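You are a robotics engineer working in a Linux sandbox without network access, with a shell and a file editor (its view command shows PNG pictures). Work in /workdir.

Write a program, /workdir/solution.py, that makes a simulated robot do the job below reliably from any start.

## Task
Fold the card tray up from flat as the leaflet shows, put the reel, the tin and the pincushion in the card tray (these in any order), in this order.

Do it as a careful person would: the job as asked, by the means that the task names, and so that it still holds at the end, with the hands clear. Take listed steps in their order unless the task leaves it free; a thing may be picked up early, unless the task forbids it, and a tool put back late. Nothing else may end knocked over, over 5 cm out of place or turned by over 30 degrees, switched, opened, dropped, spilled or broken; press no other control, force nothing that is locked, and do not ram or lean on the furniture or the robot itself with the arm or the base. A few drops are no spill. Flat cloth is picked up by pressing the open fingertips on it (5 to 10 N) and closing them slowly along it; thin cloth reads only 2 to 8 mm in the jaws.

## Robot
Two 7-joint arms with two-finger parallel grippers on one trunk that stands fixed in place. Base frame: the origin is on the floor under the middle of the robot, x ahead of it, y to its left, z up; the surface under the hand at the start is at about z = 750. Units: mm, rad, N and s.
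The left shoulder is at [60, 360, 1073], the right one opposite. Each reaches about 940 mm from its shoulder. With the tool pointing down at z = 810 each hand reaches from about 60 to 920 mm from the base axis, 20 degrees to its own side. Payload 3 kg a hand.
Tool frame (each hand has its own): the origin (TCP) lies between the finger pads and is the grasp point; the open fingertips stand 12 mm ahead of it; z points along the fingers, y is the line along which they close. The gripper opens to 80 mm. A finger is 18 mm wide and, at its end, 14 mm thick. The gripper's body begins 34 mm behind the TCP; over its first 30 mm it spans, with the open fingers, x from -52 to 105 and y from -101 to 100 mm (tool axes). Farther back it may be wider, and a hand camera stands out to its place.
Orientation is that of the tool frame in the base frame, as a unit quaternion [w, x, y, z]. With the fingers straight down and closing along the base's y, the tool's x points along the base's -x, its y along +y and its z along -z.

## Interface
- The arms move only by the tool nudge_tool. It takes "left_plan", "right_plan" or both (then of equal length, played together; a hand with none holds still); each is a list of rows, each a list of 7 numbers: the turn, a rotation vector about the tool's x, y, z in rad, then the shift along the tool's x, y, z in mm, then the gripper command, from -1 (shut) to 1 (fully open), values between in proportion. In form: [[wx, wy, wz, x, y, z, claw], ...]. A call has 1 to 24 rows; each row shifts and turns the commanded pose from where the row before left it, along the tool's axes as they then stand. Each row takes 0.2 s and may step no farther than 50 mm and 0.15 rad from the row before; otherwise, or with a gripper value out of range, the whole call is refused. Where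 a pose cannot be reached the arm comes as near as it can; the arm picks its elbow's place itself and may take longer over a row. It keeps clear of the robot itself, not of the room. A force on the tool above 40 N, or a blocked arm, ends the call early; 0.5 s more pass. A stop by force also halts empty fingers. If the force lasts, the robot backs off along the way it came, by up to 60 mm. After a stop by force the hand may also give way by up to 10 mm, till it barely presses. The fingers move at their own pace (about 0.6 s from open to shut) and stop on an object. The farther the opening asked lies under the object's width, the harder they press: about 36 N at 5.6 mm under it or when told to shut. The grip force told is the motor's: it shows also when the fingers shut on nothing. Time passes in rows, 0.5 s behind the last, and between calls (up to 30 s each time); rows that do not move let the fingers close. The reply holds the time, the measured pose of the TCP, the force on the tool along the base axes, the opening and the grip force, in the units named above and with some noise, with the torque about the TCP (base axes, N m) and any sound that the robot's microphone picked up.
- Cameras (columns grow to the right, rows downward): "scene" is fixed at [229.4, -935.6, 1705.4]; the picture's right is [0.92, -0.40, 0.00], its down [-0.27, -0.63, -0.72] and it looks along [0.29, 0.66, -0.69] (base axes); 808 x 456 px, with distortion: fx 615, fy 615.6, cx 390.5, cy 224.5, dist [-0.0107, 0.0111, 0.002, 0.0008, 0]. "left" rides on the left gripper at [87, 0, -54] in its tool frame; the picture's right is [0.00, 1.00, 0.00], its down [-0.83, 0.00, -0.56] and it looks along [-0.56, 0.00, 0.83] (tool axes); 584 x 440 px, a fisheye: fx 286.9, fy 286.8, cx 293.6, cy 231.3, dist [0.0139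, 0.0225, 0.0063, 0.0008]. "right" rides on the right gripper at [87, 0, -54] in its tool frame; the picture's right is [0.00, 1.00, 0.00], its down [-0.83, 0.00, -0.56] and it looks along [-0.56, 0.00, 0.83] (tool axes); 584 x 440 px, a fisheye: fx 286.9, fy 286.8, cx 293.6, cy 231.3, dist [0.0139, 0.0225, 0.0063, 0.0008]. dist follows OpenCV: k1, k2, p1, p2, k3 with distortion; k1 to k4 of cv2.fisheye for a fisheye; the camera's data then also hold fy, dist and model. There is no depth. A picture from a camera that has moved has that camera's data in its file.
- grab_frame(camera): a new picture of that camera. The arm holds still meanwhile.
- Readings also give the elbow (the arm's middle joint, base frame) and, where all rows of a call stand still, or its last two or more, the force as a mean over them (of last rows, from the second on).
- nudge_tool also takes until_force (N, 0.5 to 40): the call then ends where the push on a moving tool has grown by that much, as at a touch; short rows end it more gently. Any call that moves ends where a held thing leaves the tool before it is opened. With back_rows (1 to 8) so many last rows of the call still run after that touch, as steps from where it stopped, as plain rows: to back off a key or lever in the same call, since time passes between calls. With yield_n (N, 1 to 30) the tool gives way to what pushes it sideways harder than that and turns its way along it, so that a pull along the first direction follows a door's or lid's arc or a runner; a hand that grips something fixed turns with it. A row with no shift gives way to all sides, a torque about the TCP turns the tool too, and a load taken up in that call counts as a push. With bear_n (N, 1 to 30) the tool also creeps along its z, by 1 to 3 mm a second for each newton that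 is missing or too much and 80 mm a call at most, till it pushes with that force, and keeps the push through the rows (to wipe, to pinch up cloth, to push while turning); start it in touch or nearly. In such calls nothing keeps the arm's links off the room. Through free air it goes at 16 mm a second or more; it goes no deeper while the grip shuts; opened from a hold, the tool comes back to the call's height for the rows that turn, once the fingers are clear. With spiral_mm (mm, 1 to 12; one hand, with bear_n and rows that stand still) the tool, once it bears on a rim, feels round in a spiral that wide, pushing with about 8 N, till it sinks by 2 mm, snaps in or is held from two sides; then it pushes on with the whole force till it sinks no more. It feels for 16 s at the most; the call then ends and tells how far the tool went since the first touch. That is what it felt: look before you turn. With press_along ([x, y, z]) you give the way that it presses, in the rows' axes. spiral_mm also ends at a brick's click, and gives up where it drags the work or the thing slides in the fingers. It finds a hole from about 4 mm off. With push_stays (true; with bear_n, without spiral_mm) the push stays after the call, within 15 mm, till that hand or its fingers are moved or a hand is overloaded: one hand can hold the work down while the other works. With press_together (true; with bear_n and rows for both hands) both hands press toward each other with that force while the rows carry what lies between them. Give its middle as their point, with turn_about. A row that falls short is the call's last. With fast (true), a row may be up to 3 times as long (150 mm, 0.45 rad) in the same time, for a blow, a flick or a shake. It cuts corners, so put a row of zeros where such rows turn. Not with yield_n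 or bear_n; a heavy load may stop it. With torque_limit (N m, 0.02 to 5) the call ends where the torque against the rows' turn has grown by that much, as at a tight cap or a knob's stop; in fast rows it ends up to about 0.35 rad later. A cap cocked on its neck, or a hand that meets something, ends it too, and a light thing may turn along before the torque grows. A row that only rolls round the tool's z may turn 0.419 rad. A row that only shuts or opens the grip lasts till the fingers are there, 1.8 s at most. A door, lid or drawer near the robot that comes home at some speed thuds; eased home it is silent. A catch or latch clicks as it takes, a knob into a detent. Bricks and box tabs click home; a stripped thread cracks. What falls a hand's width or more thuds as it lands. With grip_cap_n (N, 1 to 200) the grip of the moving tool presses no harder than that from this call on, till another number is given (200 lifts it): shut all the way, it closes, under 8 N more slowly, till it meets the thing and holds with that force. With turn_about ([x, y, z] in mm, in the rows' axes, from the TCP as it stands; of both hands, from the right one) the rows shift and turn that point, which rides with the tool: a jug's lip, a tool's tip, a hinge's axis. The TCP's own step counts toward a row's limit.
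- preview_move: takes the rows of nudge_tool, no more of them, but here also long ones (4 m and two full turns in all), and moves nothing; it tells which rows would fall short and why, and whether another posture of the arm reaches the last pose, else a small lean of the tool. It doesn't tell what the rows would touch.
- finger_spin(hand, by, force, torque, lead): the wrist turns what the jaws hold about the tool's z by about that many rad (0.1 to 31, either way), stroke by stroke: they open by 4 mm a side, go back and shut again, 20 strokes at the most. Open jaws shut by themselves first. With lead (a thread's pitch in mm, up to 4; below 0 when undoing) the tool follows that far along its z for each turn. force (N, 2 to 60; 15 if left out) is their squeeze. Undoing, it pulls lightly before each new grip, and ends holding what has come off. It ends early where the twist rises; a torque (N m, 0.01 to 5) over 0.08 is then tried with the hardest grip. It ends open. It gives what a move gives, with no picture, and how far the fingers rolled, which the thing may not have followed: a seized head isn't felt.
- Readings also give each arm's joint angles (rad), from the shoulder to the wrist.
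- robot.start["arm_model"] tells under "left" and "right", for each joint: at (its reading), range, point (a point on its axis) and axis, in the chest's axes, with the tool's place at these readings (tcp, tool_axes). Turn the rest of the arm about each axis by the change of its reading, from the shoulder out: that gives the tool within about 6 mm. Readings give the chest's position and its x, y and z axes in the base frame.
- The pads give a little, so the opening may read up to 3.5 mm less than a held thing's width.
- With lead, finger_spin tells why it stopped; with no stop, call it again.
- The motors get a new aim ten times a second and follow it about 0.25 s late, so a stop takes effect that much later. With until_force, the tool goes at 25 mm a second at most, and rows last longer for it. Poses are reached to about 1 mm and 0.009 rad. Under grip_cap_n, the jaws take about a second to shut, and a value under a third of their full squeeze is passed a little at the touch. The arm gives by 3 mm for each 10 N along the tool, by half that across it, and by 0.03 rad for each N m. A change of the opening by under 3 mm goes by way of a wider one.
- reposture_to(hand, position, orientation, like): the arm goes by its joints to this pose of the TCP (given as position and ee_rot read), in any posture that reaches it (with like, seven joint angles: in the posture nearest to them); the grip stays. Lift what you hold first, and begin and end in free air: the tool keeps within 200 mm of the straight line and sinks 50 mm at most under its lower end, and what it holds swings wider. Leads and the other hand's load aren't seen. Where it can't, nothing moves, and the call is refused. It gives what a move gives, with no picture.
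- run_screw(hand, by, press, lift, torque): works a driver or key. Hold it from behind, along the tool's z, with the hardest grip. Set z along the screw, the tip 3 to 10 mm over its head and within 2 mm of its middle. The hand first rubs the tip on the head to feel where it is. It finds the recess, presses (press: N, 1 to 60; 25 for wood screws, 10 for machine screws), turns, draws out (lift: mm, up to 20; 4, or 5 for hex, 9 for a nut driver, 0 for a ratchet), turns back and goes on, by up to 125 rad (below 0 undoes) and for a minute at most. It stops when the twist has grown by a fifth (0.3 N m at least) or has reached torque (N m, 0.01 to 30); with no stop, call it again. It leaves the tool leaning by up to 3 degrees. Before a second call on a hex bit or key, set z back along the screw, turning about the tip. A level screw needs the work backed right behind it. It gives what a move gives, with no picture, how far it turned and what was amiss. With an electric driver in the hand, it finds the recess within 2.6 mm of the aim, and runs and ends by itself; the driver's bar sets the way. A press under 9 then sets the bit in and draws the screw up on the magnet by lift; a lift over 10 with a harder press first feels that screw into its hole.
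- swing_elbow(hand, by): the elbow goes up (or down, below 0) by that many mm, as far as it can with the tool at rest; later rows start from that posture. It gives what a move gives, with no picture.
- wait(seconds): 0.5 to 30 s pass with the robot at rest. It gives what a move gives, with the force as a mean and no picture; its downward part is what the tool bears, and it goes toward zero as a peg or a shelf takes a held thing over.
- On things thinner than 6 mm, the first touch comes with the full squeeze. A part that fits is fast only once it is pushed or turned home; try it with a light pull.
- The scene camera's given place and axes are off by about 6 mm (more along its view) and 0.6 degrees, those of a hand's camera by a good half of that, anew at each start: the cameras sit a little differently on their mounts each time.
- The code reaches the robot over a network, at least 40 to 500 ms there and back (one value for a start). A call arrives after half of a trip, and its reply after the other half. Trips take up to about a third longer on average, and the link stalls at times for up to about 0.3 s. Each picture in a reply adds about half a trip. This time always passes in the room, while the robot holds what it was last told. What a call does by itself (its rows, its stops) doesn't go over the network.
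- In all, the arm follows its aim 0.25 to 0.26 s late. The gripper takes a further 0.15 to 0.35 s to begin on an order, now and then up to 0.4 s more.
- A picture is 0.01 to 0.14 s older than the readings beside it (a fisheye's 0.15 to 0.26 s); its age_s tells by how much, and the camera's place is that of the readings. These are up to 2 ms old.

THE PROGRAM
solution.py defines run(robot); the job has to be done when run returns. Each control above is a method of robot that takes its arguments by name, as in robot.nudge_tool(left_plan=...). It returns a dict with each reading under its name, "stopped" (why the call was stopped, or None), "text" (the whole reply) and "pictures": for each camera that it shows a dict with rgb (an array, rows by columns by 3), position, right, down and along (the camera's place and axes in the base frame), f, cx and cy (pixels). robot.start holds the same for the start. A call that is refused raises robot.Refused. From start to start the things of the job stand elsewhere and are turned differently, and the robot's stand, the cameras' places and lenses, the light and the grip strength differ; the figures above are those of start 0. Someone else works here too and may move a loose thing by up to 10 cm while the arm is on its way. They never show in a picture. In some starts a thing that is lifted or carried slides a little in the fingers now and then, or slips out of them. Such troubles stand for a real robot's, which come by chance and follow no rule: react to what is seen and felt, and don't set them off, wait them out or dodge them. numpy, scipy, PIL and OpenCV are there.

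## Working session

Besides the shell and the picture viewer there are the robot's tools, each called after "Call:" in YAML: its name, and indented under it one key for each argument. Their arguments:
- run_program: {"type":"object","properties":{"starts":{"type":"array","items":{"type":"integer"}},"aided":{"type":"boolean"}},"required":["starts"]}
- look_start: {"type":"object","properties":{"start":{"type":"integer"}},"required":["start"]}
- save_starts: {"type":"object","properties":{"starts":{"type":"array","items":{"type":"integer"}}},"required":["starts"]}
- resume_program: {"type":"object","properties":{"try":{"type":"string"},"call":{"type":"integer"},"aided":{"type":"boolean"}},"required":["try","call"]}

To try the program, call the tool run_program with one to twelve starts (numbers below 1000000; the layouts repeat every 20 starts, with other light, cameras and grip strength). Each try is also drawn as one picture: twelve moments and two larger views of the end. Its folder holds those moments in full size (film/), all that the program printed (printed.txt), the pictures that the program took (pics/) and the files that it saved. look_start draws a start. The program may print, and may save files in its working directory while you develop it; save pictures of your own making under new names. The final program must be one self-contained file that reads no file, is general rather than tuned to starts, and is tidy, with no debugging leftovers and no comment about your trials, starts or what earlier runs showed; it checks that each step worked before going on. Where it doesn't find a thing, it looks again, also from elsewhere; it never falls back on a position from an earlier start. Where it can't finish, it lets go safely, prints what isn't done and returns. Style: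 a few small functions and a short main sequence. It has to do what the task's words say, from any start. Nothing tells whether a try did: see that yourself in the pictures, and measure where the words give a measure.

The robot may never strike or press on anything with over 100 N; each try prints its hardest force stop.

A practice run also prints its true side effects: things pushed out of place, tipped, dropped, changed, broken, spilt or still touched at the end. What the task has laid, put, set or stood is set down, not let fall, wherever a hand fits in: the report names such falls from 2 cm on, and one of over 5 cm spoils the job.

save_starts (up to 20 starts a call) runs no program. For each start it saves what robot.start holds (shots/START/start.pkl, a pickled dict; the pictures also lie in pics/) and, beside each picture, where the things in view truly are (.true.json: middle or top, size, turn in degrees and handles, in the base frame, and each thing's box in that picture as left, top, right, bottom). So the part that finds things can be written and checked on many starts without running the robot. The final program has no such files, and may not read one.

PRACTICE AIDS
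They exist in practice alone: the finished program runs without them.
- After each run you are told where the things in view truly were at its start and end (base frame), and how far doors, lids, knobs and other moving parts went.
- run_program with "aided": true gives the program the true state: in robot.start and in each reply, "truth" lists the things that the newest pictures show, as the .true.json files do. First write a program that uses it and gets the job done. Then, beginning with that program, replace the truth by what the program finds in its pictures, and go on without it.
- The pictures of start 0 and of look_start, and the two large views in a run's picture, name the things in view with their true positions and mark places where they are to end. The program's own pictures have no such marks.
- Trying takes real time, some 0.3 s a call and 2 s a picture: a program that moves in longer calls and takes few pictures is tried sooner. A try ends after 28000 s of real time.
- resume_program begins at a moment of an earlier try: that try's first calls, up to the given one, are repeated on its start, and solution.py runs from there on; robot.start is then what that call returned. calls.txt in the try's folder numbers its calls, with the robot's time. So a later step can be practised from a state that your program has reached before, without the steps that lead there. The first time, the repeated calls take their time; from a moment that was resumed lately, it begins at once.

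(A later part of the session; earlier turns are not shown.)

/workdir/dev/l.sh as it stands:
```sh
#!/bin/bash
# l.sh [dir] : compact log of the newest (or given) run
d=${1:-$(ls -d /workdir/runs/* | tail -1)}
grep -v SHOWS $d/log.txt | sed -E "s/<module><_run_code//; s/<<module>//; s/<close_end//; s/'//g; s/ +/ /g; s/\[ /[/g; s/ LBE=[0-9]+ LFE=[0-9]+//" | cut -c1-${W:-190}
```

```bash
cd /workdir && cat src/b_see.py; cat dev/y0.py dev/res.py dev/y1.py
```

```text
# ---------------------------------------------------------------- pictures

# Weights on brightness, redness and blueness that tell the card from the wood, and light from shade.
CARD_TONE, LIGHT_TONE = np.array([0, 10, 6]), np.array([1.5, 0, 0])


class Picture:
    """A hand camera's picture as brightness, redness and blueness, each against the table's wood."""

    def __init__(self, data, shift=0.0, wood=None):
        self.data, self.position = data, np.array(data["position"]) + shift
        self.axes = np.column_stack([data["right"], data["down"], data["along"]])
        rgb = np.asarray(data["rgb"], np.float32)
        red, green, blue = np.log(cv2.GaussianBlur(rgb, (0, 0), 0.8) + 4).transpose(2, 0, 1)
        self.tone = np.dstack([green, red - green, blue - green])[:int(0.7 * len(rgb))]  # fingers cut off
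        yellowish = self.tone[self.tone[..., 2] < -0.15]
        expect(len(yellowish) > 1000, "the table is not in view")
        self.wood = np.median(yellowish, 0)
        if wood is not None:
            self.wood[1:] = wood[1:]
        self.tone = self.tone - self.wood

    def at(self, points):
        """The tones at a two-dimensional array of points; not a number where they are out of view."""
        x, y, z = np.moveaxis((points - self.position) @ self.axes, -1, 0)
        off = np.hypot(x, y) + 1e-9
        angle = np.arctan2(off, z)
        scale = angle * np.polyval([*self.data["dist"][::-1], 1], angle ** 2) / off
        column = np.where(angle < 1.05, self.data["cx"] + self.data["f"] * x * scale, -9)
        row = self.data["cy"] + self.data["fy"] * y * scale
        return cv2.remap(self.tone, column.astype(np.float32), row.astype(np.float32), cv2.INTER_LINEAR,
                         borderValue=(np.nan,) * 3)


def grid(x_range, y_range, step, height=0.0):
    x, y = np.meshgrid(np.arange(*x_range, step), np.arange(*y_range, step), indexing="ij")
    return np.dstack([x, y, np.full(x.shape, TABLE + height)])


def ramp(value, zero, one):
    return np.nan_to_num(np.clip((value - zero) / (one - zero), 0, 1)).astype(np.float32)


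def disc_mean(image, inner, outer):
    span = np.arange(-int(outer), int(outer) + 1)
    radius = np.hypot(*np.meshgrid(span, span))
    kernel = ((radius >= inner) & (radius <= outer)).astype(np.float32)
    return cv2.filter2D(image, -1, kernel / kernel.sum())


def largest(mask):
    parts, count = ndimage.label(ndimage.binary_opening(mask))
    return parts == (1 + np.argmax(np.bincount(parts.ravel())[1:]) if count else -1)


def hull(mask):
    filled = np.zeros(mask.shape, np.uint8)
    if mask.any():
        cv2.fillConvexPoly(filled, cv2.convexHull(cv2.findNonZero(mask.astype(np.uint8))), 1)
    return filled > 0


def spot_thing(picture, name, points, step):
    """For each point of a level grid, how well the top of the named thing fits there (up to 1)."""
    radius, height = (21, 28) if name == "pincushion" else THINGS[name][:2]
    bright, red, blue = np.moveaxis(picture.at(points + UP * height), -1, 0)
    if name == "reel":
        colour = ramp(blue, 0.15, 0.25) * ramp(bright, -0.1, 0.15) * ramp(abs(red + 0.1), 0.25, 0.15)
    elif name == "tin":
        colour = ramp(red, -0.2, -0.4)
    else:
        colour = ramp(red, 0.25, 0.45) * ramp(blue, 0.05, 0.2)
    around = np.where(np.isnan(red), 0.5, colour).astype(np.float32)
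    return disc_mean(colour, 0, radius / step) - 1.5 * disc_mean(around, (radius + 1) / step, (radius + 9) / step)


class Table:
    """A map of the table's top, with the leaflet that stands on it."""
    STEP = 4.0

    def __init__(self, pictures):
        self.points = grid((200, 1100), (-800, 800), self.STEP)
        views = [p.at(self.points)[..., 2] for p in pictures]
        self.blue = np.fmin.reduce(views)
        self.top = ndimage.binary_fill_holes(largest(self.blue < 0.21))
        behind = self.points[..., 0] - np.percentile(self.points[self.top][:, 0], 1)
        within = (behind > 200) & (behind < 640) & ndimage.binary_erosion(self.top.sum(0) > 50, iterations=8)
        covered = [hull(largest(within & (blue > 0.21))) | np.isnan(blue) for blue in views]
        leaflet = np.all(covered, 0) & ~np.isnan(self.blue) | (behind > 640)
        self.top &= ~leaflet
        self.maps = {"top": self.depth(self.top), "leaflet": -self.depth(leaflet)}

    def depth(self, region):
        return self.STEP * (ndimage.distance_transform_edt(region) - ndimage.distance_transform_edt(~region))

    def room(self, kind, points):
        """How far the points lie inside the "top", or outside the "leaflet"."""
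        cells = (np.atleast_2d(points)[:, :2] - self.points[0, 0, :2]) / self.STEP
        return ndimage.map_coordinates(self.maps[kind], cells.T, order=1, mode="nearest")

    def find_blank(self):
        """Where the flat blank fits best: the card is a little bluer than the wood around it."""
        quarter = np.array([(231, 0), (231, 62), (166, 67), (166, 108), (141, 121), (105, 125), (0, 125)])
        outline = np.vstack([quarter, quarter[::-1] * (-1, 1), -quarter, quarter[::-1] * (1, -1)])
        card = np.where(self.top & (self.blue < 0.21), np.clip(self.blue, -0.03, 0.13), 0).astype(np.float32)
        fits = []
        for yaw in range(0, 180, 2):
            corners = outline @ turn(UP, yaw)[:2, :2].T / self.STEP + 66
            shape = cv2.fillPoly(np.zeros((133, 133), np.uint8), [corners[:, ::-1].round().astype(np.int32)], 1)
            inner = shape - cv2.erode(shape, np.ones((13, 13), np.uint8))
            outer = cv2.dilate(shape, np.ones((13, 13), np.uint8)) - shape
            kernel = (shape / shape.sum() + inner / inner.sum() - 2.0 * outer / outer.sum()).astype(np.float32)
            fit = cv2.filter2D(card, -1, kernel, borderType=cv2.BORDER_CONSTANT)
            fits.append((fit.max(), yaw, fit.argmax()))
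        fit, yaw, cell = max(fits)
        expect(fit > 0.06, "the blank is not in view")
        return Frame(self.points.reshape(-1, 3)[cell], yaw)


def edge(start, end, inward, tone):
    """Marks along an edge: each a point inside, a point outside, and the tone that the inside has more of."""
    points = np.linspace(start, end, 8)
    return np.stack([points + inward, points - inward, np.tile(tone, (8, 1))], 1)


def tray_marks(closed, flat):
    """The edges that show on the tray when the ends of the hands in `closed` are closed."""
    edges = []
    for hand, w in itertools.product(HANDS, (1, -1)):
        s = SIDE[hand]
        u, v = np.array([2.0 * s, 0, 0]), np.array([0, 2.0 * w, 0])
        if hand in closed:
            edges += [edge((s * 107.3, w * 4, 63), (s * 107.3, w * 55, 63), -u, CARD_TONE),
                      edge((s * 100.7, w * 4, 63), (s * 100.7, w * 55, 63), u, LIGHT_TONE),
                      edge((s * 5, w * 70.5, 60), (s * 85, w * 70.5, 60), -v, CARD_TONE)]
        else:
            edges += [edge((s * (102.5 + 2 * k), w * 24, CARD), (s * (102.5 + 2 * k), w * 46, CARD), k * u, LIGHT_TONE)
                      for k in (1, -1)]
            edges += [edge((s * 178, w * 63, CARD), (s * 224, w * 61, CARD), -v, CARD_TONE),
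                      edge((s * 229, w * 2, CARD), (s * 229, w * 56, CARD), -u, CARD_TONE)]
        if flat:
            edges += [edge((s * 5, w * 125, CARD), (s * 100, w * 125, CARD), -v, CARD_TONE)]
    return np.vstack(edges)


def wall_marks(wall, angle):
    """The outline of a long wall whose ears are not folded yet."""
    upward, along = np.array([0, wall * cos(angle), sin(angle)]), np.array([1.0, 0, 0])
    hinge = np.array([0, wall * EDGE, CARD])
    edges = [edge(*(hinge + s * 167.5 * along + r * upward for r in (10, 38)), -2.5 * s * along, CARD_TONE)
             for s in (1, -1)]
    return np.vstack(edges + [edge(*(hinge + WALL * upward + u * along for u in (100, -100)), -2.5 * upward, CARD_TONE)])


def ear_marks(hand, wall, wall_angle, ear_angle):
    """The top edge of an ear: seen from over the tray, the ear is darker than the flap behind it."""
    upward = np.array([0, wall * cos(wall_angle), sin(wall_angle)])
    inward = np.array([0, -wall * sin(wall_angle), cos(wall_angle)])
    onward = np.array([SIDE[hand] * cos(ear_angle), 0, 0]) + sin(ear_angle) * inward
    hinge = np.array([SIDE[hand] * EAR, wall * EDGE, CARD])
    return edge(hinge + 57 * upward + 12 * onward, hinge + 50 * upward + 46 * onward, -9 * upward, -LIGHT_TONE)


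def contrast(picture, frame, marks, shifts=np.zeros((1, 3))):
    """For each shift of the frame, how well the marks lie on edges in the picture (0 to 1)."""
    points = frame.centre + marks[:, :2].reshape(-1, 3) @ frame.axes.T
    tones = picture.at(points + shifts[:, None])
    return ramp(((tones[:, ::2] - tones[:, 1::2]) * marks[:, 2]).sum(-1), 0, 1).mean(1)


def fit_marks(picture, guess, marks, reach):
    """The frame within reach of the guess in which the marks fit best, and how well they do.

    The fit also tells the camera's height, which is put right in the picture.
    """
    shifts = grid((-reach, reach + 1), (-reach, reach + 1), 3.0, -TABLE).reshape(-1, 3)
    yaws = guess.yaw + np.arange(-6 - reach // 8, 7 + reach // 8, 1.5)
    fits = np.array([contrast(picture, Frame(guess.centre, yaw), marks, shifts) for yaw in yaws])
    yaw, shift = np.unravel_index(fits.argmax(), fits.shape)
    start = np.array([*shifts[shift], yaws[yaw]])
    best = minimize(lambda x: -contrast(picture, Frame(guess.centre, x[3]), marks, x[None, :3])[0], start,
                    method="Nelder-Mead",
                    options={"initial_simplex": start + np.vstack([np.diag([2, 2, 3, 1]), -np.ones(4)]), "xatol": 0.05})
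    if -best.fun > 0.3:
        picture.position = picture.position - best.x[2] * UP
    return Frame(guess.centre + best.x[:3], best.x[3]), -best.fun


class Scene:
    """What the robot knows of the table, the tray and the things, and how it finds out."""

    def __init__(self, arms):
        self.arms, self.wood = arms, {}
        self.error = {h: np.zeros(3) for h in HANDS}  # of each camera's place, in tool axes
        self.table = self.tray = self.picture = None
        self.things, self.seen = {}, []     # where each thing was last seen; those seen with the tray
        self.flat, self.closed = True, []   # the hands whose ends of the tray are closed
        self.load = None                    # the thing that is being carried, its hand, and where it stood

    def grab(self, hand):
        self.arms.go(hand, *STAY)
        data = self.arms.robot.grab_frame(camera=hand)["pictures"][hand]
        self.picture = Picture(data, self.arms.axes(hand) @ self.error[hand], self.wood.get(hand))
        self.wood.setdefault(hand, self.picture.wood)
        return self.picture

    def survey(self, x=450, y=260):
        """Look over the whole table from high up; map it and note the things that show."""
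        self.arms.travel({h: (np.array([x, SIDE[h] * y, TABLE + 440]), facing(180), 80) for h in HANDS})
        pictures = [self.grab(h) for h in HANDS]
        self.table = self.table or Table(pictures)
        points = grid((200, 1100), (-800, 800), 2.0)
        on_table = self.table.room("top", points.reshape(-1, 3)).reshape(points.shape[:2]) > -10
        for name in THINGS:
            fit = np.max([spot_thing(p, name, points, 2.0) for p in pictures], 0) * on_table
            self.things.pop(name, None)
            if fit.max() > 0.55:
                self.things[name] = points.reshape(-1, 3)[fit.argmax()]

    def look(self, hand, point, heading):
        """A close picture, with the hand above the point; the other hand makes way."""
        point, other = within_reach(hand, point, 760), OTHER[hand]
        goals = {hand: (point + UP * VIEW, facing(heading), 80)}
        if SIDE[other] * (self.arms.aim[other][0][1] - point[1]) < 320:
            aside = np.array([np.clip(point[0], 420, 500), point[1] + SIDE[other] * 350, TABLE + 230])
            goals[other] = (aside, facing(180), None)
        self.arms.travel(goals)
        return self.grab(hand)

    def shows(self, name):
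        """Does the newest picture show the thing near where it was? If so, its place is noted."""
        points = self.things[name] + grid((-140, 140), (-140, 140), 1.0, -TABLE)
        fit = spot_thing(self.picture, name, points, 1.0)
        if fit.max() > 0.55:
            self.things[name] = points[fit > fit.max() - 0.02].mean(0)
        return fit.max() > 0.55

    def locate_tray(self, hand=None, twist=0):
        """Find the tray anew, and the things around it; where it has moved, look again from over it."""
        hand, marks = hand or self.tray.near, tray_marks(self.closed, self.flat)
        for aside in (0, 0, 60, -60, 0):
            guess = self.tray
            picture = self.look(hand, guess.centre + aside * guess.v, guess.yaw + 90 - SIDE[hand] * twist)
            tray, fit = fit_marks(picture, guess, marks, 15)
            if fit < 0.3:
                tray, fit = fit_marks(picture, guess, marks, 120)
            if fit > 0.2:
                self.tray = tray
            if fit > 0.3 and apart(tray.centre, guess.centre) < 25:
                self.seen = [name for name in self.things if self.shows(name)]
                return tray
        raise Trouble("the tray is not found")

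    def calibrate(self, hand):
        """Two looks at the blank, a quarter turn apart, tell how far the hand's camera is off."""
        seen = [(self.locate_tray(hand, twist).centre[:2], self.arms.axes(hand)[:2, :2]) for twist in (90, 0)]
        error = np.linalg.solve(seen[0][1] - seen[1][1], seen[1][0] - seen[0][0])
        expect(np.linalg.norm(error) < 15, "the blank has moved between two looks")
        self.error[hand][:2] += error

    def wall_angle(self, hand):
        """How far the hand's long wall has risen; one that stands is seen edge on, or not at all."""
        fit, angle = max((contrast(self.picture, self.tray, wall_marks(self.tray.wall[hand], a))[0], a)
                         for a in range(80))
        return angle if fit > 0.33 else 75

    def ears_folded(self, hand):
        return all(max(contrast(self.picture, self.tray, ear_marks(hand, wall, *angles))[0]
                       for angles in itertools.product(range(65, 90, 5), range(70, 110, 4))) > 0.37
                   for wall in (1, -1))

    def search(self, name):
        """Look for a lost thing from high up, from one place after another."""
        for stand in ((450, 260), (560, 400), (380, 180)):
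            self.survey(*stand)
            if name in self.things:
                return
        raise Trouble(f"the {name} is not found")
def full(robot,tag='',cams=('scene',)):
    for c in cams:
        rep=robot.r.grab_frame(camera=c); _take(rep); robot.n+=1
        cv2.imwrite(f'peek_{robot.n:03d}_{c}.png',np.asarray(rep['pictures'][c]['rgb'])[...,::-1])
    t=_T['card tray']; A={''.join(w[0] for w in n[10:].split()).upper():t['now'] for n,t in sorted(_T.items()) if 'now' in t and abs(t['now'])>0.9}
    ex=''
    for s in 'LR':
        if s+'IW' in A and s+'WT' in A:
            a=np.cumsum([A.get(s+k,0) for k in ('OW','WT','IW')]); L=(58.5,7.2,58.4)
            ex+=f' {s}tab u={108+sum(l*cos(x) for l,x in zip(L,a)):.1f} z={1.4+sum(l*sin(x) for l,x in zip(L,a)):.1f}'
    _p('FULL',tag,t['centre'][:2],t['yaw'],' '.join(f'{k}={v:.1f}' for k,v in A.items()),ex)
# res.py RUNDIR CALL : prints a _setup(robot) that restores the scene as it was at that call
import sys,glob,json,re,numpy as np
d,call=sys.argv[1],int(sys.argv[2]); err={}; last=None
for f in sorted(glob.glob(d+'/shot_*.json')):
    n=int(re.findall(r'shot_(\d+)',f)[0]); j=json.load(open(f))
    if j['hand']=='scene': continue
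    c=j['cam']; A=np.column_stack([c['right'],c['down'],c['along']]); B=np.array([[0,1,0],[-.83,0,-.56],[-.56,0,.83]]).T
    if n<=call: last=j
    if n<=max(call,30): err[j['hand']]=np.round((A@B.T).T@np.array(j['shift']),2).tolist()
t=last['truth']; T=t['card tray']
things={n:[*np.round(t[n]['centre'][:2],1).tolist(),750.0] for n in ('reel','tin','pincushion') if n in t}
print(f'''
def peek(robot): robot.grab_frame(camera='scene')
def _setup(robot,survey=True):
    scene=Scene(Arms(robot)); scene.error={{h:np.array(e) for h,e in {err}.items()}}
    scene.tray=Frame({np.round(T['centre'][:2],1).tolist()},{T['yaw']}); scene.flat=False; scene.closed={last['closed']}
    if survey: scene.survey()
    scene.things={{n:np.array(p) for n,p in {things}.items()}}
    return scene,scene.arms
''')
def _run0(robot):
    scene,arms=_setup(robot,False); hand=HAND
    scene.table=type('T',(),{'room':lambda s,k,p:np.full(len(np.atleast_2d(p)),200.)})()
    scene.things={}
    attempt(bend_wall,scene,hand)
```

```bash
cd /workdir && W=230 dev/l.sh runs/079_start10 | awk '$1>=170 && $1<=290 || /=====|TROUBLE/' | grep -vE "travel|grab<|rise<|reposture" | head -130
```

```text
===== get_bearings [] t 0.0 {}
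===== slide_blank [] t 33.8 {reel: array([408.5, -231.5]), tin: array([564., -294.]), pincushion: array([558., 456.])} [540. 45.] 55
===== set_aside [reel] t 35.8 {reel: array([408.5, -231.5]), tin: array([564., -294.]), pincushion: array([558., 456.])}
===== crease_walls [] t 98.2 {reel: array([415., -340.]), tin: array([564., -294.]), pincushion: array([558., 456.])}
===== crease_walls [] t 131.1 {reel: array([414.7, -339.7]), tin: array([564., -294.]), pincushion: array([558., 456.])}
===== bend_wall [left] t 162.4 {reel: array([414.7, -339.7]), tin: array([564., -294.]), pincushion: array([558., 456.])}
===== bend_wall [right] t 194.4 {reel: array([415. , -339.3]), tin: array([564., -294.]), pincushion: array([558., 456.])}
===== fold_ears [left] t 227.5 {reel: array([415.1, -338.7]), tin: array([564., -294.]), pincushion: array([558., 456.])}
 TROUBLE stopped in row 8 (left hand): the force on the tool passed its limit at 42 N (the readings are from after the stop); the commanded pose is now the measured one
170 fold_ears<fold_tray l* p[146.2 -41.2 91.6] F[-0.2 -0.2 -0.2] w0.1 g27 | r p[-76.8 -68.3 35.3] F[-2.4 2.8 11.8] w2.5 g36 
171 fold_ears<fold_tray l* p[149. 109.7 90.9] F[0.1 0.1 0.2] w0.1 g28 | r p[-76.7 -68.3 35.2] F[-0.5 1.8 11.1] w2.5 g36 
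172 lower<fold_ears {until_force: 8} l* p[148.8 107.8 41.4] F[-1.1 0.1 -0.5] w0.1 g28 | r p[-76.7 -68.3 35.2] F[-2.1 0.5 14.9] w2.5 g36 
173 fold_ears<fold_tray l* p[79.8 34.7 42.1] F[0.2 1. 0.2] w0.1 g28 | r p[-76.7 -68.5 35.1] F[-2. 1.2 14.8] w2.5 g36 
174 fold_ears<fold_tray l* p[72.7 41.3 42.3] F[0.9 -0.6 -0.4] w0.1 g28 | r p[-76.7 -68.4 35.1] F[-2.3 0.9 13.6] w2.5 g36 
175 fold_ears<fold_tray l* p[144.7 46.3 92. ] F[0.5 -0.1 -0.2] w0.1 g28 | r p[-76.7 -68.6 35. ] F[0.3 1. 13.6] w2.5 g36 
176 release<let_go l* p[144.6 46.3 91.9] F[0.2 0.1 0.2] w0.1 g28 | r p[-76.7 -68.6 35. ] F[0.2 0.8 11.5] w2.5 g36 
178 release<let_go l p[145.1 46. 170.8] F[-0.6 -0.1 -0.2] w0.1 g28 | r* p[-77.9 -67.8 34.9] F[0.1 -0. -1.1] w22.3 g0 
182 LOOK left BW=75 FW=70 LIW=1 RWT=1
===== fold_ears [right] t 327.3 {reel: array([415.2, -337.9]), tin: array([564., -294.]), pincushion: array([558., 456.])}
185 LOOK left BW=75 FW=70 LIW=1? RWT=1
187 pinch_wall<hold_wall l* p[78.9 71.7 86.8] F[-0. 0.4 1.2] w59.8 g0 | r p[-162.2 1.1 138.8] F[0.1 -0.1 0. ] w0.0 g26 
188 lower<pinch_wall {until_force: 8} l* p[78.1 67.9 36.1] F[-0.2 0.7 -0.1] w59.8 g0 | r p[-162.2 1. 138.7] F[0.1 -0.4 -0.3] w0.0 g26 
189 pinch_wall<hold_wall l* p[78.4 67.6 37.2] F[0.5 -0.5 1.7] w2.5 g36 | r p[-162.2 1. 138.7] F[-0.3 0.4 -0.2] w0.0 g26 
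190 keep_down<hold_wall {bear_n: 14, push_stays: True} l* p[78.4 67.1 37.1] F[-1.9 0.6 11.7] w2.5 g36 | r p[-162.2 1.1 138.8] F[0.6 0.5 0. ] w0.0 g26 
191 fold_ears<fold_tray l p[78.2 66.8 37.2] F[0.1 3.3 14.4] w2.5 g36 | r* p[-148.9 97.3 91.7] F[0.3 0.1 0.4] w0.0 g26 
192 lower<fold_ears {until_force: 8} l p[78.2 66.8 37.1] F[-1.6 2.2 13.7] w2.5 g36 | r* p[-149. 96.1 42.4] F[-0.5 1.2 0. ] w0.0 g27 
193 fold_ears<fold_tray l p[78.8 66.6 37. ] F[-1.7 2.1 16.1] w2.8 g37 | r* p[-74.4 33.8 42.4] F[-0.2 -1.3 1.7] w0.0 g27 
194 fold_ears<fold_tray l p[78.9 66.7 36.9] F[-0.5 2.5 12.7] w2.5 g36 | r* p[-72. 37.2 42.6] F[0.2 -1.4 0.5] w0.0 g26 
195 fold_ears<fold_tray l p[78.8 66.5 36.8] F[-1.2 0.9 13. ] w2.5 g36 | r* p[-145.3 41.2 91.7] F[-0.3 0.4 -0.1] w0.0 g27 
196 fold_ears<fold_tray l p[78.8 66.5 36.8] F[-0.6 2.9 13.8] w2.5 g36 | r* p[-150.8 -106.9 91.8] F[0.3 -0.5 -0.2] w0.0 g26 
197 lower<fold_ears {until_force: 8} l p[78.8 66.4 36.8] F[1.5 0.6 11.2] w2.5 g36 | r* p[-149.8 -108.4 42.3] F[0.4 -0.2 0.1] w0.0 g26 
198 fold_ears<fold_tray l p[78.8 66.3 36.6] F[0.5 -0.4 14.2] w2.5 g36 | r* p[-79.5 -35.3 42.3] F[-0.8 0.2 0.3] w0.0 g26 
199 fold_ears<fold_tray l p[78.8 66.3 36.6] F[0.3 0.3 12.8] w2.5 g35 | r* p[-72.1 -42.3 41.8] F[-1.2 -0.3 -0.1] w0.0 g26 
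200 fold_ears<fold_tray l p[78.7 66.3 36.5] F[-0.2 1.1 12.9] w2.5 g36 | r* p[-143.9 -47.1 92.2] F[0.1 1.1 0.1] w0.0 g26 
201 release<let_go l p[78.7 66.3 36.5] F[-0.4 1.1 12.5] w2.5 g36 | r* p[-143.9 -47. 92.6] F[0.7 -0.4 0.3] w0.0 g26 
203 release<let_go l* p[78.9 66.8 35.3] F[-0.2 0.7 -0.1] w22.3 g0 | r p[-143.7 -46.3 170.7] F[0. 0. 0.2] w0.0 g26 
207 LOOK left BW=69 FW=76 LIW=1? RBE=80 RFE=87
===== close_end [left] t 377.6 {reel: array([414.2, -337.9]), tin: array([564., -294.]), pincushion: array([558., 456.])}
210 LOOK left BW=69 FW=76 LIW=1? RBE=80 RFE=87
213 pinch_wall<hold_wall l p[249.6 1.6 138.3] F[-0.6 -0.1 0.2] w0.2 g24 | r* p[-77.7 -72. 85.2] F[0.6 0.1 -0.1] w60.1 g0 
214 lower<pinch_wall {until_force: 8} l p[249.5 1.5 138.2] F[0.2 -0.1 -0.5] w0.2 g25 | r* p[-78.1 -67.2 33.9] F[-1. -0.6 0.7] w60.1 g0 
215 pinch_wall<hold_wall l p[249.7 1.5 138.2] F[0.2 -0.5 0. ] w0.2 g25 | r* p[-78. -67.4 34.8] F[-0.4 0. 3.7] w2.5 g36 
216 keep_down<hold_wall {bear_n: 14, push_stays: True} l p[249.5 1.6 138.3] F[-0.4 0.8 0.3] w0.2 g25 | r* p[-78. -67.5 34.7] F[-3.6 0.9 13.2] w2.5 g36 
217 start_flap l* p[248.5 0.5 67.5] F[0.7 0.6 -0.2] w0.2 g25 | r p[-77.6 -67.6 34.7] F[-5.2 0.7 15.8] w2.5 g36 
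218 lower<start_flap {until_force: 8} l* p[250.5 -0.2 18.6] F[0.1 0.6 -0.2] w0.2 g24 | r p[-77.5 -67.6 34.7] F[-4.7 0.6 12.2] w2.5 g36 
219 touch_table<start_flap {until_force: 2} l* p[249.7 0.1 12.5] F[-0. -0.1 -0.5] w0.2 g25 | r p[-77.3 -67.6 34.7] F[-4.2 0.3 12.4] w2.5 g36 
220 press<start_flap {bear_n: 6} l* p[243.4 1.3 13.6] F[6.5 1.4 0.3] w0.2 g24 | r p[-77.3 -67.6 34.6] F[-4.9 1.7 14.7] w2.5 g36 
221 press<start_flap {bear_n: 9} l* p[238. 1.3 35.6] F[7.9 0.4 1. ] w0.2 g25 | r p[-77.6 -67.7 34.6] F[-5.5 0.8 12.8] w2.5 g37 
222 press<start_flap {bear_n: 9} l* p[225.1 0.9 53.7] F[6.8 2.1 4.8] w0.2 g24 | r p[-77.8 -67.7 34.5] F[-4.8 0.3 15.4] w2.5 g36 
223 press<start_flap {bear_n: 9} l* p[202.4 0.2 65. ] F[2.3 0.3 2.4] w0.2 g25 | r p[-77.7 -67.8 34.5] F[-4.5 0.9 11.3] w2.5 g36 
224 start_flap l* p[253.3 1.1 34.8] F[-0.3 -0.1 0.6] w0.2 g24 | r p[-77.6 -67.7 34.4] F[-2.3 0.1 13.1] w2.5 g36 
225 sweep<raise_flap l* p[153.2 -1.4 98.8] F[1.9 0.7 0.7] w0.2 g25 | r p[-77.6 -67.8 34.3] F[-1.3 -1.1 12.1] w2.5 g36 
226 sweep<raise_flap l* p[88.8 -1.9 95.6] F[0.1 1. 2.8] w0.2 g25 | r p[-77.4 -67.8 34.2] F[-1.9 1. 14.4] w2.5 g36 
227 straddle<raise_flap l* p[119.2 -1.4 76.2] F[0.6 -0.5 1.7] w62.5 g0 | r p[-77.2 -67.9 34. ] F[-3.6 1.1 14.8] w2.5 g36 
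228 straddle<raise_flap l* p[96.9 -2.6 71.3] F[0.1 -0.1 1.6] w47.5 g1 | r p[-77.1 -67.8 34. ] F[-3.6 0. 11.6] w2.5 g36 
229 release<draw_walls_in l p[96.8 -2.8 71.2] F[-0.5 -0.9 3.3] w47.5 g0 | r* p[-79.8 -67.7 34.1] F[0.3 -0.4 0.6] w22.7 g0 
231 draw_walls_in l p[97. -2.6 71.1] F[-0.8 -0.4 2.5] w47.5 g0 | r* p[-108. 0.7 78.4] F[0.9 0.3 0. ] w79.6 g0 
232 draw_walls_in {bear_n: 7} l p[97. -2.6 71.1] F[-0.9 -0.4 2.1] w47.5 g0 | r* p[-106.7 0.2 74.4] F[-0.6 -0.5 6.7] w79.6 g0 
233 draw_walls_in l p[97. -2.6 71.1] F[0.2 -0.5 1.4] w47.5 g1 | r* p[-104.7 0.1 73.5] F[-0.9 0.8 7. ] w70.2 g0 
234 keep_down<draw_walls_in {bear_n: 10, push_stays: True} l p[97. -2.6 71.1] F[-0.7 0.3 1.9] w47.5 g1 | r* p[-104.1 0.3 73.4] F[-1.3 0.4 9.2] w70.1 g0 
235 draw_walls_in l p[97. -2.6 71.1] F[0.1 -0.1 2.1] w47.5 g1 | r* p[-101.6 0.7 71.6] F[-0.2 1.6 9. ] w59.2 g0 
236 keep_down<draw_walls_in {bear_n: 10, push_stays: True} l p[97. -2.6 71.1] F[0.1 -0.2 2.7] w47.5 g1 | r* p[-101.2 0.8 71.5] F[-0.6 1.4 11.1] w59.4 g0 
237 draw_walls_in l p[97. -2.6 71.1] F[-0.5 -0.7 1.3] w47.5 g1 | r* p[-99.7 0.5 70. ] F[-0.9 1. 10.4] w49.7 g0 
238 keep_down<draw_walls_in {bear_n: 10, push_stays: True} l p[97. -2.6 71.1] F[-0.3 0.4 2.7] w47.5 g1 | r* p[-99.7 0.5 70.1] F[0.4 -0.3 9.1] w49.7 g0 
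239 draw_walls_in l p[97. -2.6 71.1] F[-0.2 0.6 2.2] w47.5 g1 | r* p[-96.8 0.7 68.1] F[-0.9 1.2 7.5] w39.5 g0 
240 keep_down<draw_walls_in {bear_n: 10, push_stays: True} l p[97. -2.6 71.1] F[-0.2 -0.3 2.3] w47.5 g1 | r* p[-95.7 0.6 67.9] F[-0.5 1.9 8.8] w38.9 g0 
241 draw_walls_in l p[97. -2.6 71.1] F[0.5 -0.4 1.6] w47.5 g1 | r* p[-95. 0.5 69.2] F[0.4 1.3 12.2] w45.3 g0 
242 keep_down<draw_walls_in {bear_n: 8, push_stays: True} l p[97. -2.6 71.1] F[0.7 -0.5 1.8] w47.5 g1 | r* p[-95.5 0.5 69.5] F[1.4 0.6 8.9] w45.7 g0 
243 tuck_flap l* p[94.9 -0. 64.7] F[0.1 0.1 2.7] w42.5 g0 | r p[-95.7 0.5 69.5] F[0.3 0.7 9.6] w45.7 g0 
244 tuck_flap l* p[96.5 0.9 54.8] F[0.3 -0.1 2.3] w34.8 g1 | r p[-95.7 0.5 69.5] F[0.2 1.8 8.6] w45.7 g0 
245 tuck_flap l* p[99.7 1.1 47.9] F[1.9 0.2 1.5] w24.3 g2 | r p[-95.6 0.4 69.4] F[0. -0.4 8.1] w45.7 g0 
246 tuck_flap l* p[97.5 0.7 33. ] F[0.2 0.4 -0.1] w26.4 g3 | r p[-95.1 0.3 69.8] F[0.4 0.6 1.7] w46.1 g0 [stopped in row 6 (right hand): the force on the tool passed its limit at 40 N (the readings are from after the stop); the co
247 keep_down<tuck_flap {bear_n: 8, push_stays: True} l p[97.4 0.5 33. ] F[-0.3 0.2 0.3] w26.4 g2 | r* p[-94.6 0.3 68.9] F[-0.7 -0.5 8.4] w46.0 g0 
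248 tuck_flap l* p[97.5 0.2 32.6] F[0.6 0.7 0.1] w26.1 g2 | r p[-94.6 0.1 68.8] F[-0.5 -1.4 8.5] w46.0 g0 [stopped in row 2 (left hand): the held thing left the tool; the commanded pose is now the measured one]
249 tuck_flap l* p[97.6 0.3 32.3] F[-1.2 2. 2.5] w25.9 g2 | r p[-94.6 0.1 68.8] F[0.6 -1. 7.2] w46.0 g0 
250 tuck_flap l* p[105.4 0.4 31.2] F[2.8 1.1 0. ] w8.6 g25 | r p[-94.8 -0.1 68.8] F[0.3 0.5 7.5] w46.3 g0 
251 press_home l* p[104.3 0. 31.6] F[-2.3 -0.4 0.1] w12.8 g1 | r p[-94.6 -1. 66.8] F[1. -2.3 6.9] w45.5 g0 
252 press_home l* p[104.9 0.3 31.2] F[1.1 0.4 -0.2] w10.6 g6 | r p[-94.4 -1. 66.7] F[0.1 -1. 8.4] w45.5 g0 
253 press_home {bear_n: 15} l* p[105.2 -0.6 30. ] F[-1. 5.8 14.1] w10.2 g4 | r p[-94.5 -1. 66.7] F[0.4 -2.4 7.9] w45.5 g0 
254 press_home {bear_n: 30} l* p[105.4 -1.1 28.7] F[-1.8 11.9 30.1] w10.4 g5 | r p[-94.7 -1.2 66.4] F[1.1 -3.7 7.6] w45.5 g0 
255 press_home {bear_n: 2} l* p[105.5 -0.4 28.9] F[1.9 -1.4 2.5] w9.9 g3 | r p[-94.6 -1.4 66.1] F[-0.6 -3.6 7.8] w45.7 g0 
256 press_home l* p[104.2 0.2 29.5] F[1.2 1.1 3.5] w14.2 g1 | r p[-95.2 -0.8 65.1] F[-1.8 -2.5 8.4] w45.9 g0 
257 press_home l* p[104.3 0. 29.4] F[-1.7 1.9 5.5] w9.6 g6 | r p[-95.1 -0.8 64.8] F[0.6 -1. 9. ] w46.1 g0 
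258 press_home {bear_n: 15} l* p[104.3 -0.2 29.2] F[-1.9 5. 14.7] w9.6 g6 | r p[-95.2 -0.8 64.8] F[-0.1 -2.1 8.3] w46.1 g0 
259 press_home {bear_n: 30} l* p[104.4 -0.4 28.8] F[-3.4 9.6 29.2] w9.6 g6 | r p[-95.4 -0.8 64.9] F[1. -1.3 8.1] w46.1 g0 
260 press_home {bear_n: 2} l* p[104.4 0. 29. ] F[-0.2 1. -0.1] w9.6 g6 | r p[-95.3 -0.8 65. ] F[0.4 -1.4 6.8] w45.9 g0 
261 press_home l* p[104.1 0. 29.5] F[-2. 0.6 1.6] w13.9 g1 | r p[-95.5 -0.8 64.9] F[-0.5 -0.7 6.8] w45.9 g0 
262 press_home l* p[104.5 -0.2 29.5] F[-1.9 1.7 3.1] w10.0 g1 | r p[-95.5 -0.8 64.9] F[-0.2 -1.5 6.6] w45.8 g0 
263 press_home {bear_n: 15} l* p[104.3 -0.5 29.1] F[-2.9 5.3 14.5] w9.9 g1 | r p[-95.4 -0.6 64.8] F[0.7 -3.2 9.3] w45.8 g0 
264 press_home {bear_n: 30} l* p[104.5 -0.8 28.7] F[-4.8 12.5 27.4] w10.0 g1 | r p[-95.4 -0.5 64.8] F[0. -3.3 7.8] w45.6 g0 
265 press_home {bear_n: 2} l* p[104.6 -0.1 29.4] F[-0.3 1.2 2.6] w9.4 g15 | r p[-95.2 -0.5 64.7] F[0.4 -1.2 8.6] w45.7 g0 
266 release<draw_walls_in l p[104.6 -0.1 29.5] F[-0.6 0.8 3.6] w10.8 g4 | r* p[-95.1 -0.9 65.6] F[-0.7 -1.4 2.3] w65.8 g0 
268 draw_walls_in l p[104.9 -0. 29.4] F[-0.4 0.9 2.4] w10.8 g4 | r* p[-109. -0.5 81.2] F[-0.1 0.2 -0.1] w79.8 g0 
269 draw_walls_in {bear_n: 7} l p[104.9 -0.1 29.4] F[0.1 0.1 3.2] w10.8 g4 | r* p[-108.5 -0.5 70.5] F[-0.3 -0.8 6.4] w79.8 g0 
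270 draw_walls_in l p[105.1 -0. 29.4] F[1.3 -0.6 2.5] w10.7 g4 | r* p[-107.4 -2.1 70.5] F[-6.6 -0.7 9.5] w70.4 g0 
271 keep_down<draw_walls_in {bear_n: 10, push_stays: True} l p[105.2 0. 29.4] F[0.7 0.4 2.9] w10.7 g4 | r* p[-107.3 -2.2 70.6] F[-4.7 0.2 9.1] w70.0 g0 
272 draw_walls_in l p[106.1 0.3 29.5] F[2.7 0.7 2.5] w10.7 g4 | r* p[-105.2 -2.5 69.9] F[-8.9 0.4 11.8] w60.0 g1 
273 keep_down<draw_walls_in {bear_n: 10, push_stays: True} l p[106.4 0.3 29.5] F[3.6 1.7 2.9] w10.7 g5 | r* p[-105. -2.6 70.2] F[-6.5 -0.5 10. ] w60.0 g0 
274 draw_walls_in l p[107.5 0.6 29.5] F[5. 1.2 3. ] w11.1 g5 | r* p[-103.9 -3.5 70.4] F[-11.2 -1.9 13.2] w50.7 g2 
275 keep_down<draw_walls_in {bear_n: 10, push_stays: True} l p[107.5 0.6 29.5] F[5.7 1.4 2.2] w11.1 g5 | r* p[-103.3 -3.4 70.7] F[-9.3 -0.8 9.8] w50.5 g0 
276 draw_walls_in l p[105.1 -0.2 29.4] F[1. 0.8 3.1] w10.8 g4 | r* p[-98.9 -1.3 66.1] F[0.1 0.1 0.2] w40.2 g0 
277 keep_down<draw_walls_in {bear_n: 10, push_stays: True} l p[104.8 -0.2 29.4] F[-0.9 0.5 3.2] w10.9 g4 | r* p[-99.2 -2.4 57.2] F[0. -2.8 4.9] w39.5 g0 
278 draw_walls_in l p[104.8 -0.2 29.4] F[0.4 0.2 3.3] w11.0 g6 | r* p[-99.2 -2.4 55.7] F[1. -1.8 2.8] w45.4 g0 
279 keep_down<draw_walls_in {bear_n: 8, push_stays: True} l p[104.8 -0.2 29.4] F[-0.3 1.2 3.3] w11.0 g5 | r* p[-98.4 -2.1 54.7] F[0.2 -0.7 7.9] w45.7 g0 
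280 press_home l* p[104.8 -0.2 29.5] F[1.1 -0.1 3.1] w15.3 g1 | r p[-98.3 -2. 54.7] F[-0.4 -1.1 8.4] w45.7 g0 
281 press_home l* p[104.6 -0.3 29.5] F[-0.5 0.1 3.3] w10.9 g6 | r p[-98.2 -2.1 54.7] F[-1. -1.4 9. ] w45.7 g0 
282 press_home {bear_n: 15} l* p[104.7 -0.4 29.3] F[-1.2 1.8 11.8] w10.8 g6 | r p[-98.4 -2.1 54.7] F[0. -1.1 8.4] w45.7 g0 
283 press_home {bear_n: 30} l* p[104.4 -0.5 28.9] F[-4.2 9.5 30.2] w11.0 g7 | r p[-98.6 -2. 54.8] F[0.3 -1.7 7.7] w45.5 g0 
284 press_home {bear_n: 2} l* p[104.8 0.7 29.2] F[-0.5 1.4 3.1] w10.9 g7 | r p[-98.3 -2. 54.7] F[-0.9 -1.6 7.5] w45.8 g0 
285 press_home l* p[104.5 0.9 29.5] F[-1.1 0.9 0.7] w15.0 g0 | r p[-98.2 -2. 54.6] F[0.2 0.1 9.2] w45.8 g0 
286 press_home l* p[104.6 0.9 29.5] F[-3. 1.4 0.3] w10.7 g18 | r p[-98. -1.9 54.6] F[-0. -0.6 9.9] w45.8 g0 
287 press_home {bear_n: 15} l* p[104.5 0.9 29.5] F[-2.2 7.8 15.1] w10.7 g18 | r p[-98.1 -1.9 54.6] F[0.1 -1.6 8.2] w45.5 g0 
288 press_home {bear_n: 30} l* p[104.5 0.7 29.3] F[-3.7 13.8 29.1] w10.7 g18 | r p[-98.3 -1.8 54.7] F[-0.7 -2.2 7.7] w45.5 g0 
289 press_home {bear_n: 2} l* p[104.5 0.7 29.3] F[-0.8 1.8 -0.1] w10.7 g18 | r p[-97.9 -1.9 54.6] F[-0.9 -1.5 8.8] w45.9 g0 
290 press_home l* p[104.3 0.8 29.6] F[-1.6 0.6 1.6] w14.5 g0 | r p[-97.9 -1.9 54.6] F[-1.1 -1.5 7.9] w45.9 g0 
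 TROUBLE the tabs have not clicked
===== pull_tray [left] t 773.8 {reel: array([413.1, -335.7]), tin: array([564., -294.]), pincushion: array([558., 456.])}
===== close_end [right] t 794.1 {reel: array([413.1, -335.7]), tin: array([564., -294.]), pincushion: array([558., 456.])}
===== put_in [reel] t 871.0 {reel: array([413.1, -335.7]), tin: array([564., -294.]), pincushion: array([558., 456.])}
===== put_in [tin] t 911.6 {reel: array([544.9, 73.2]), tin: array([564., -294.]), pincushion: array([558., 456.])}
===== put_in [pincushion] t 945.7 {reel: array([544.9, 73.2]), tin: array([502.2, 32.4]), pincushion: array([558., 456.])}
```

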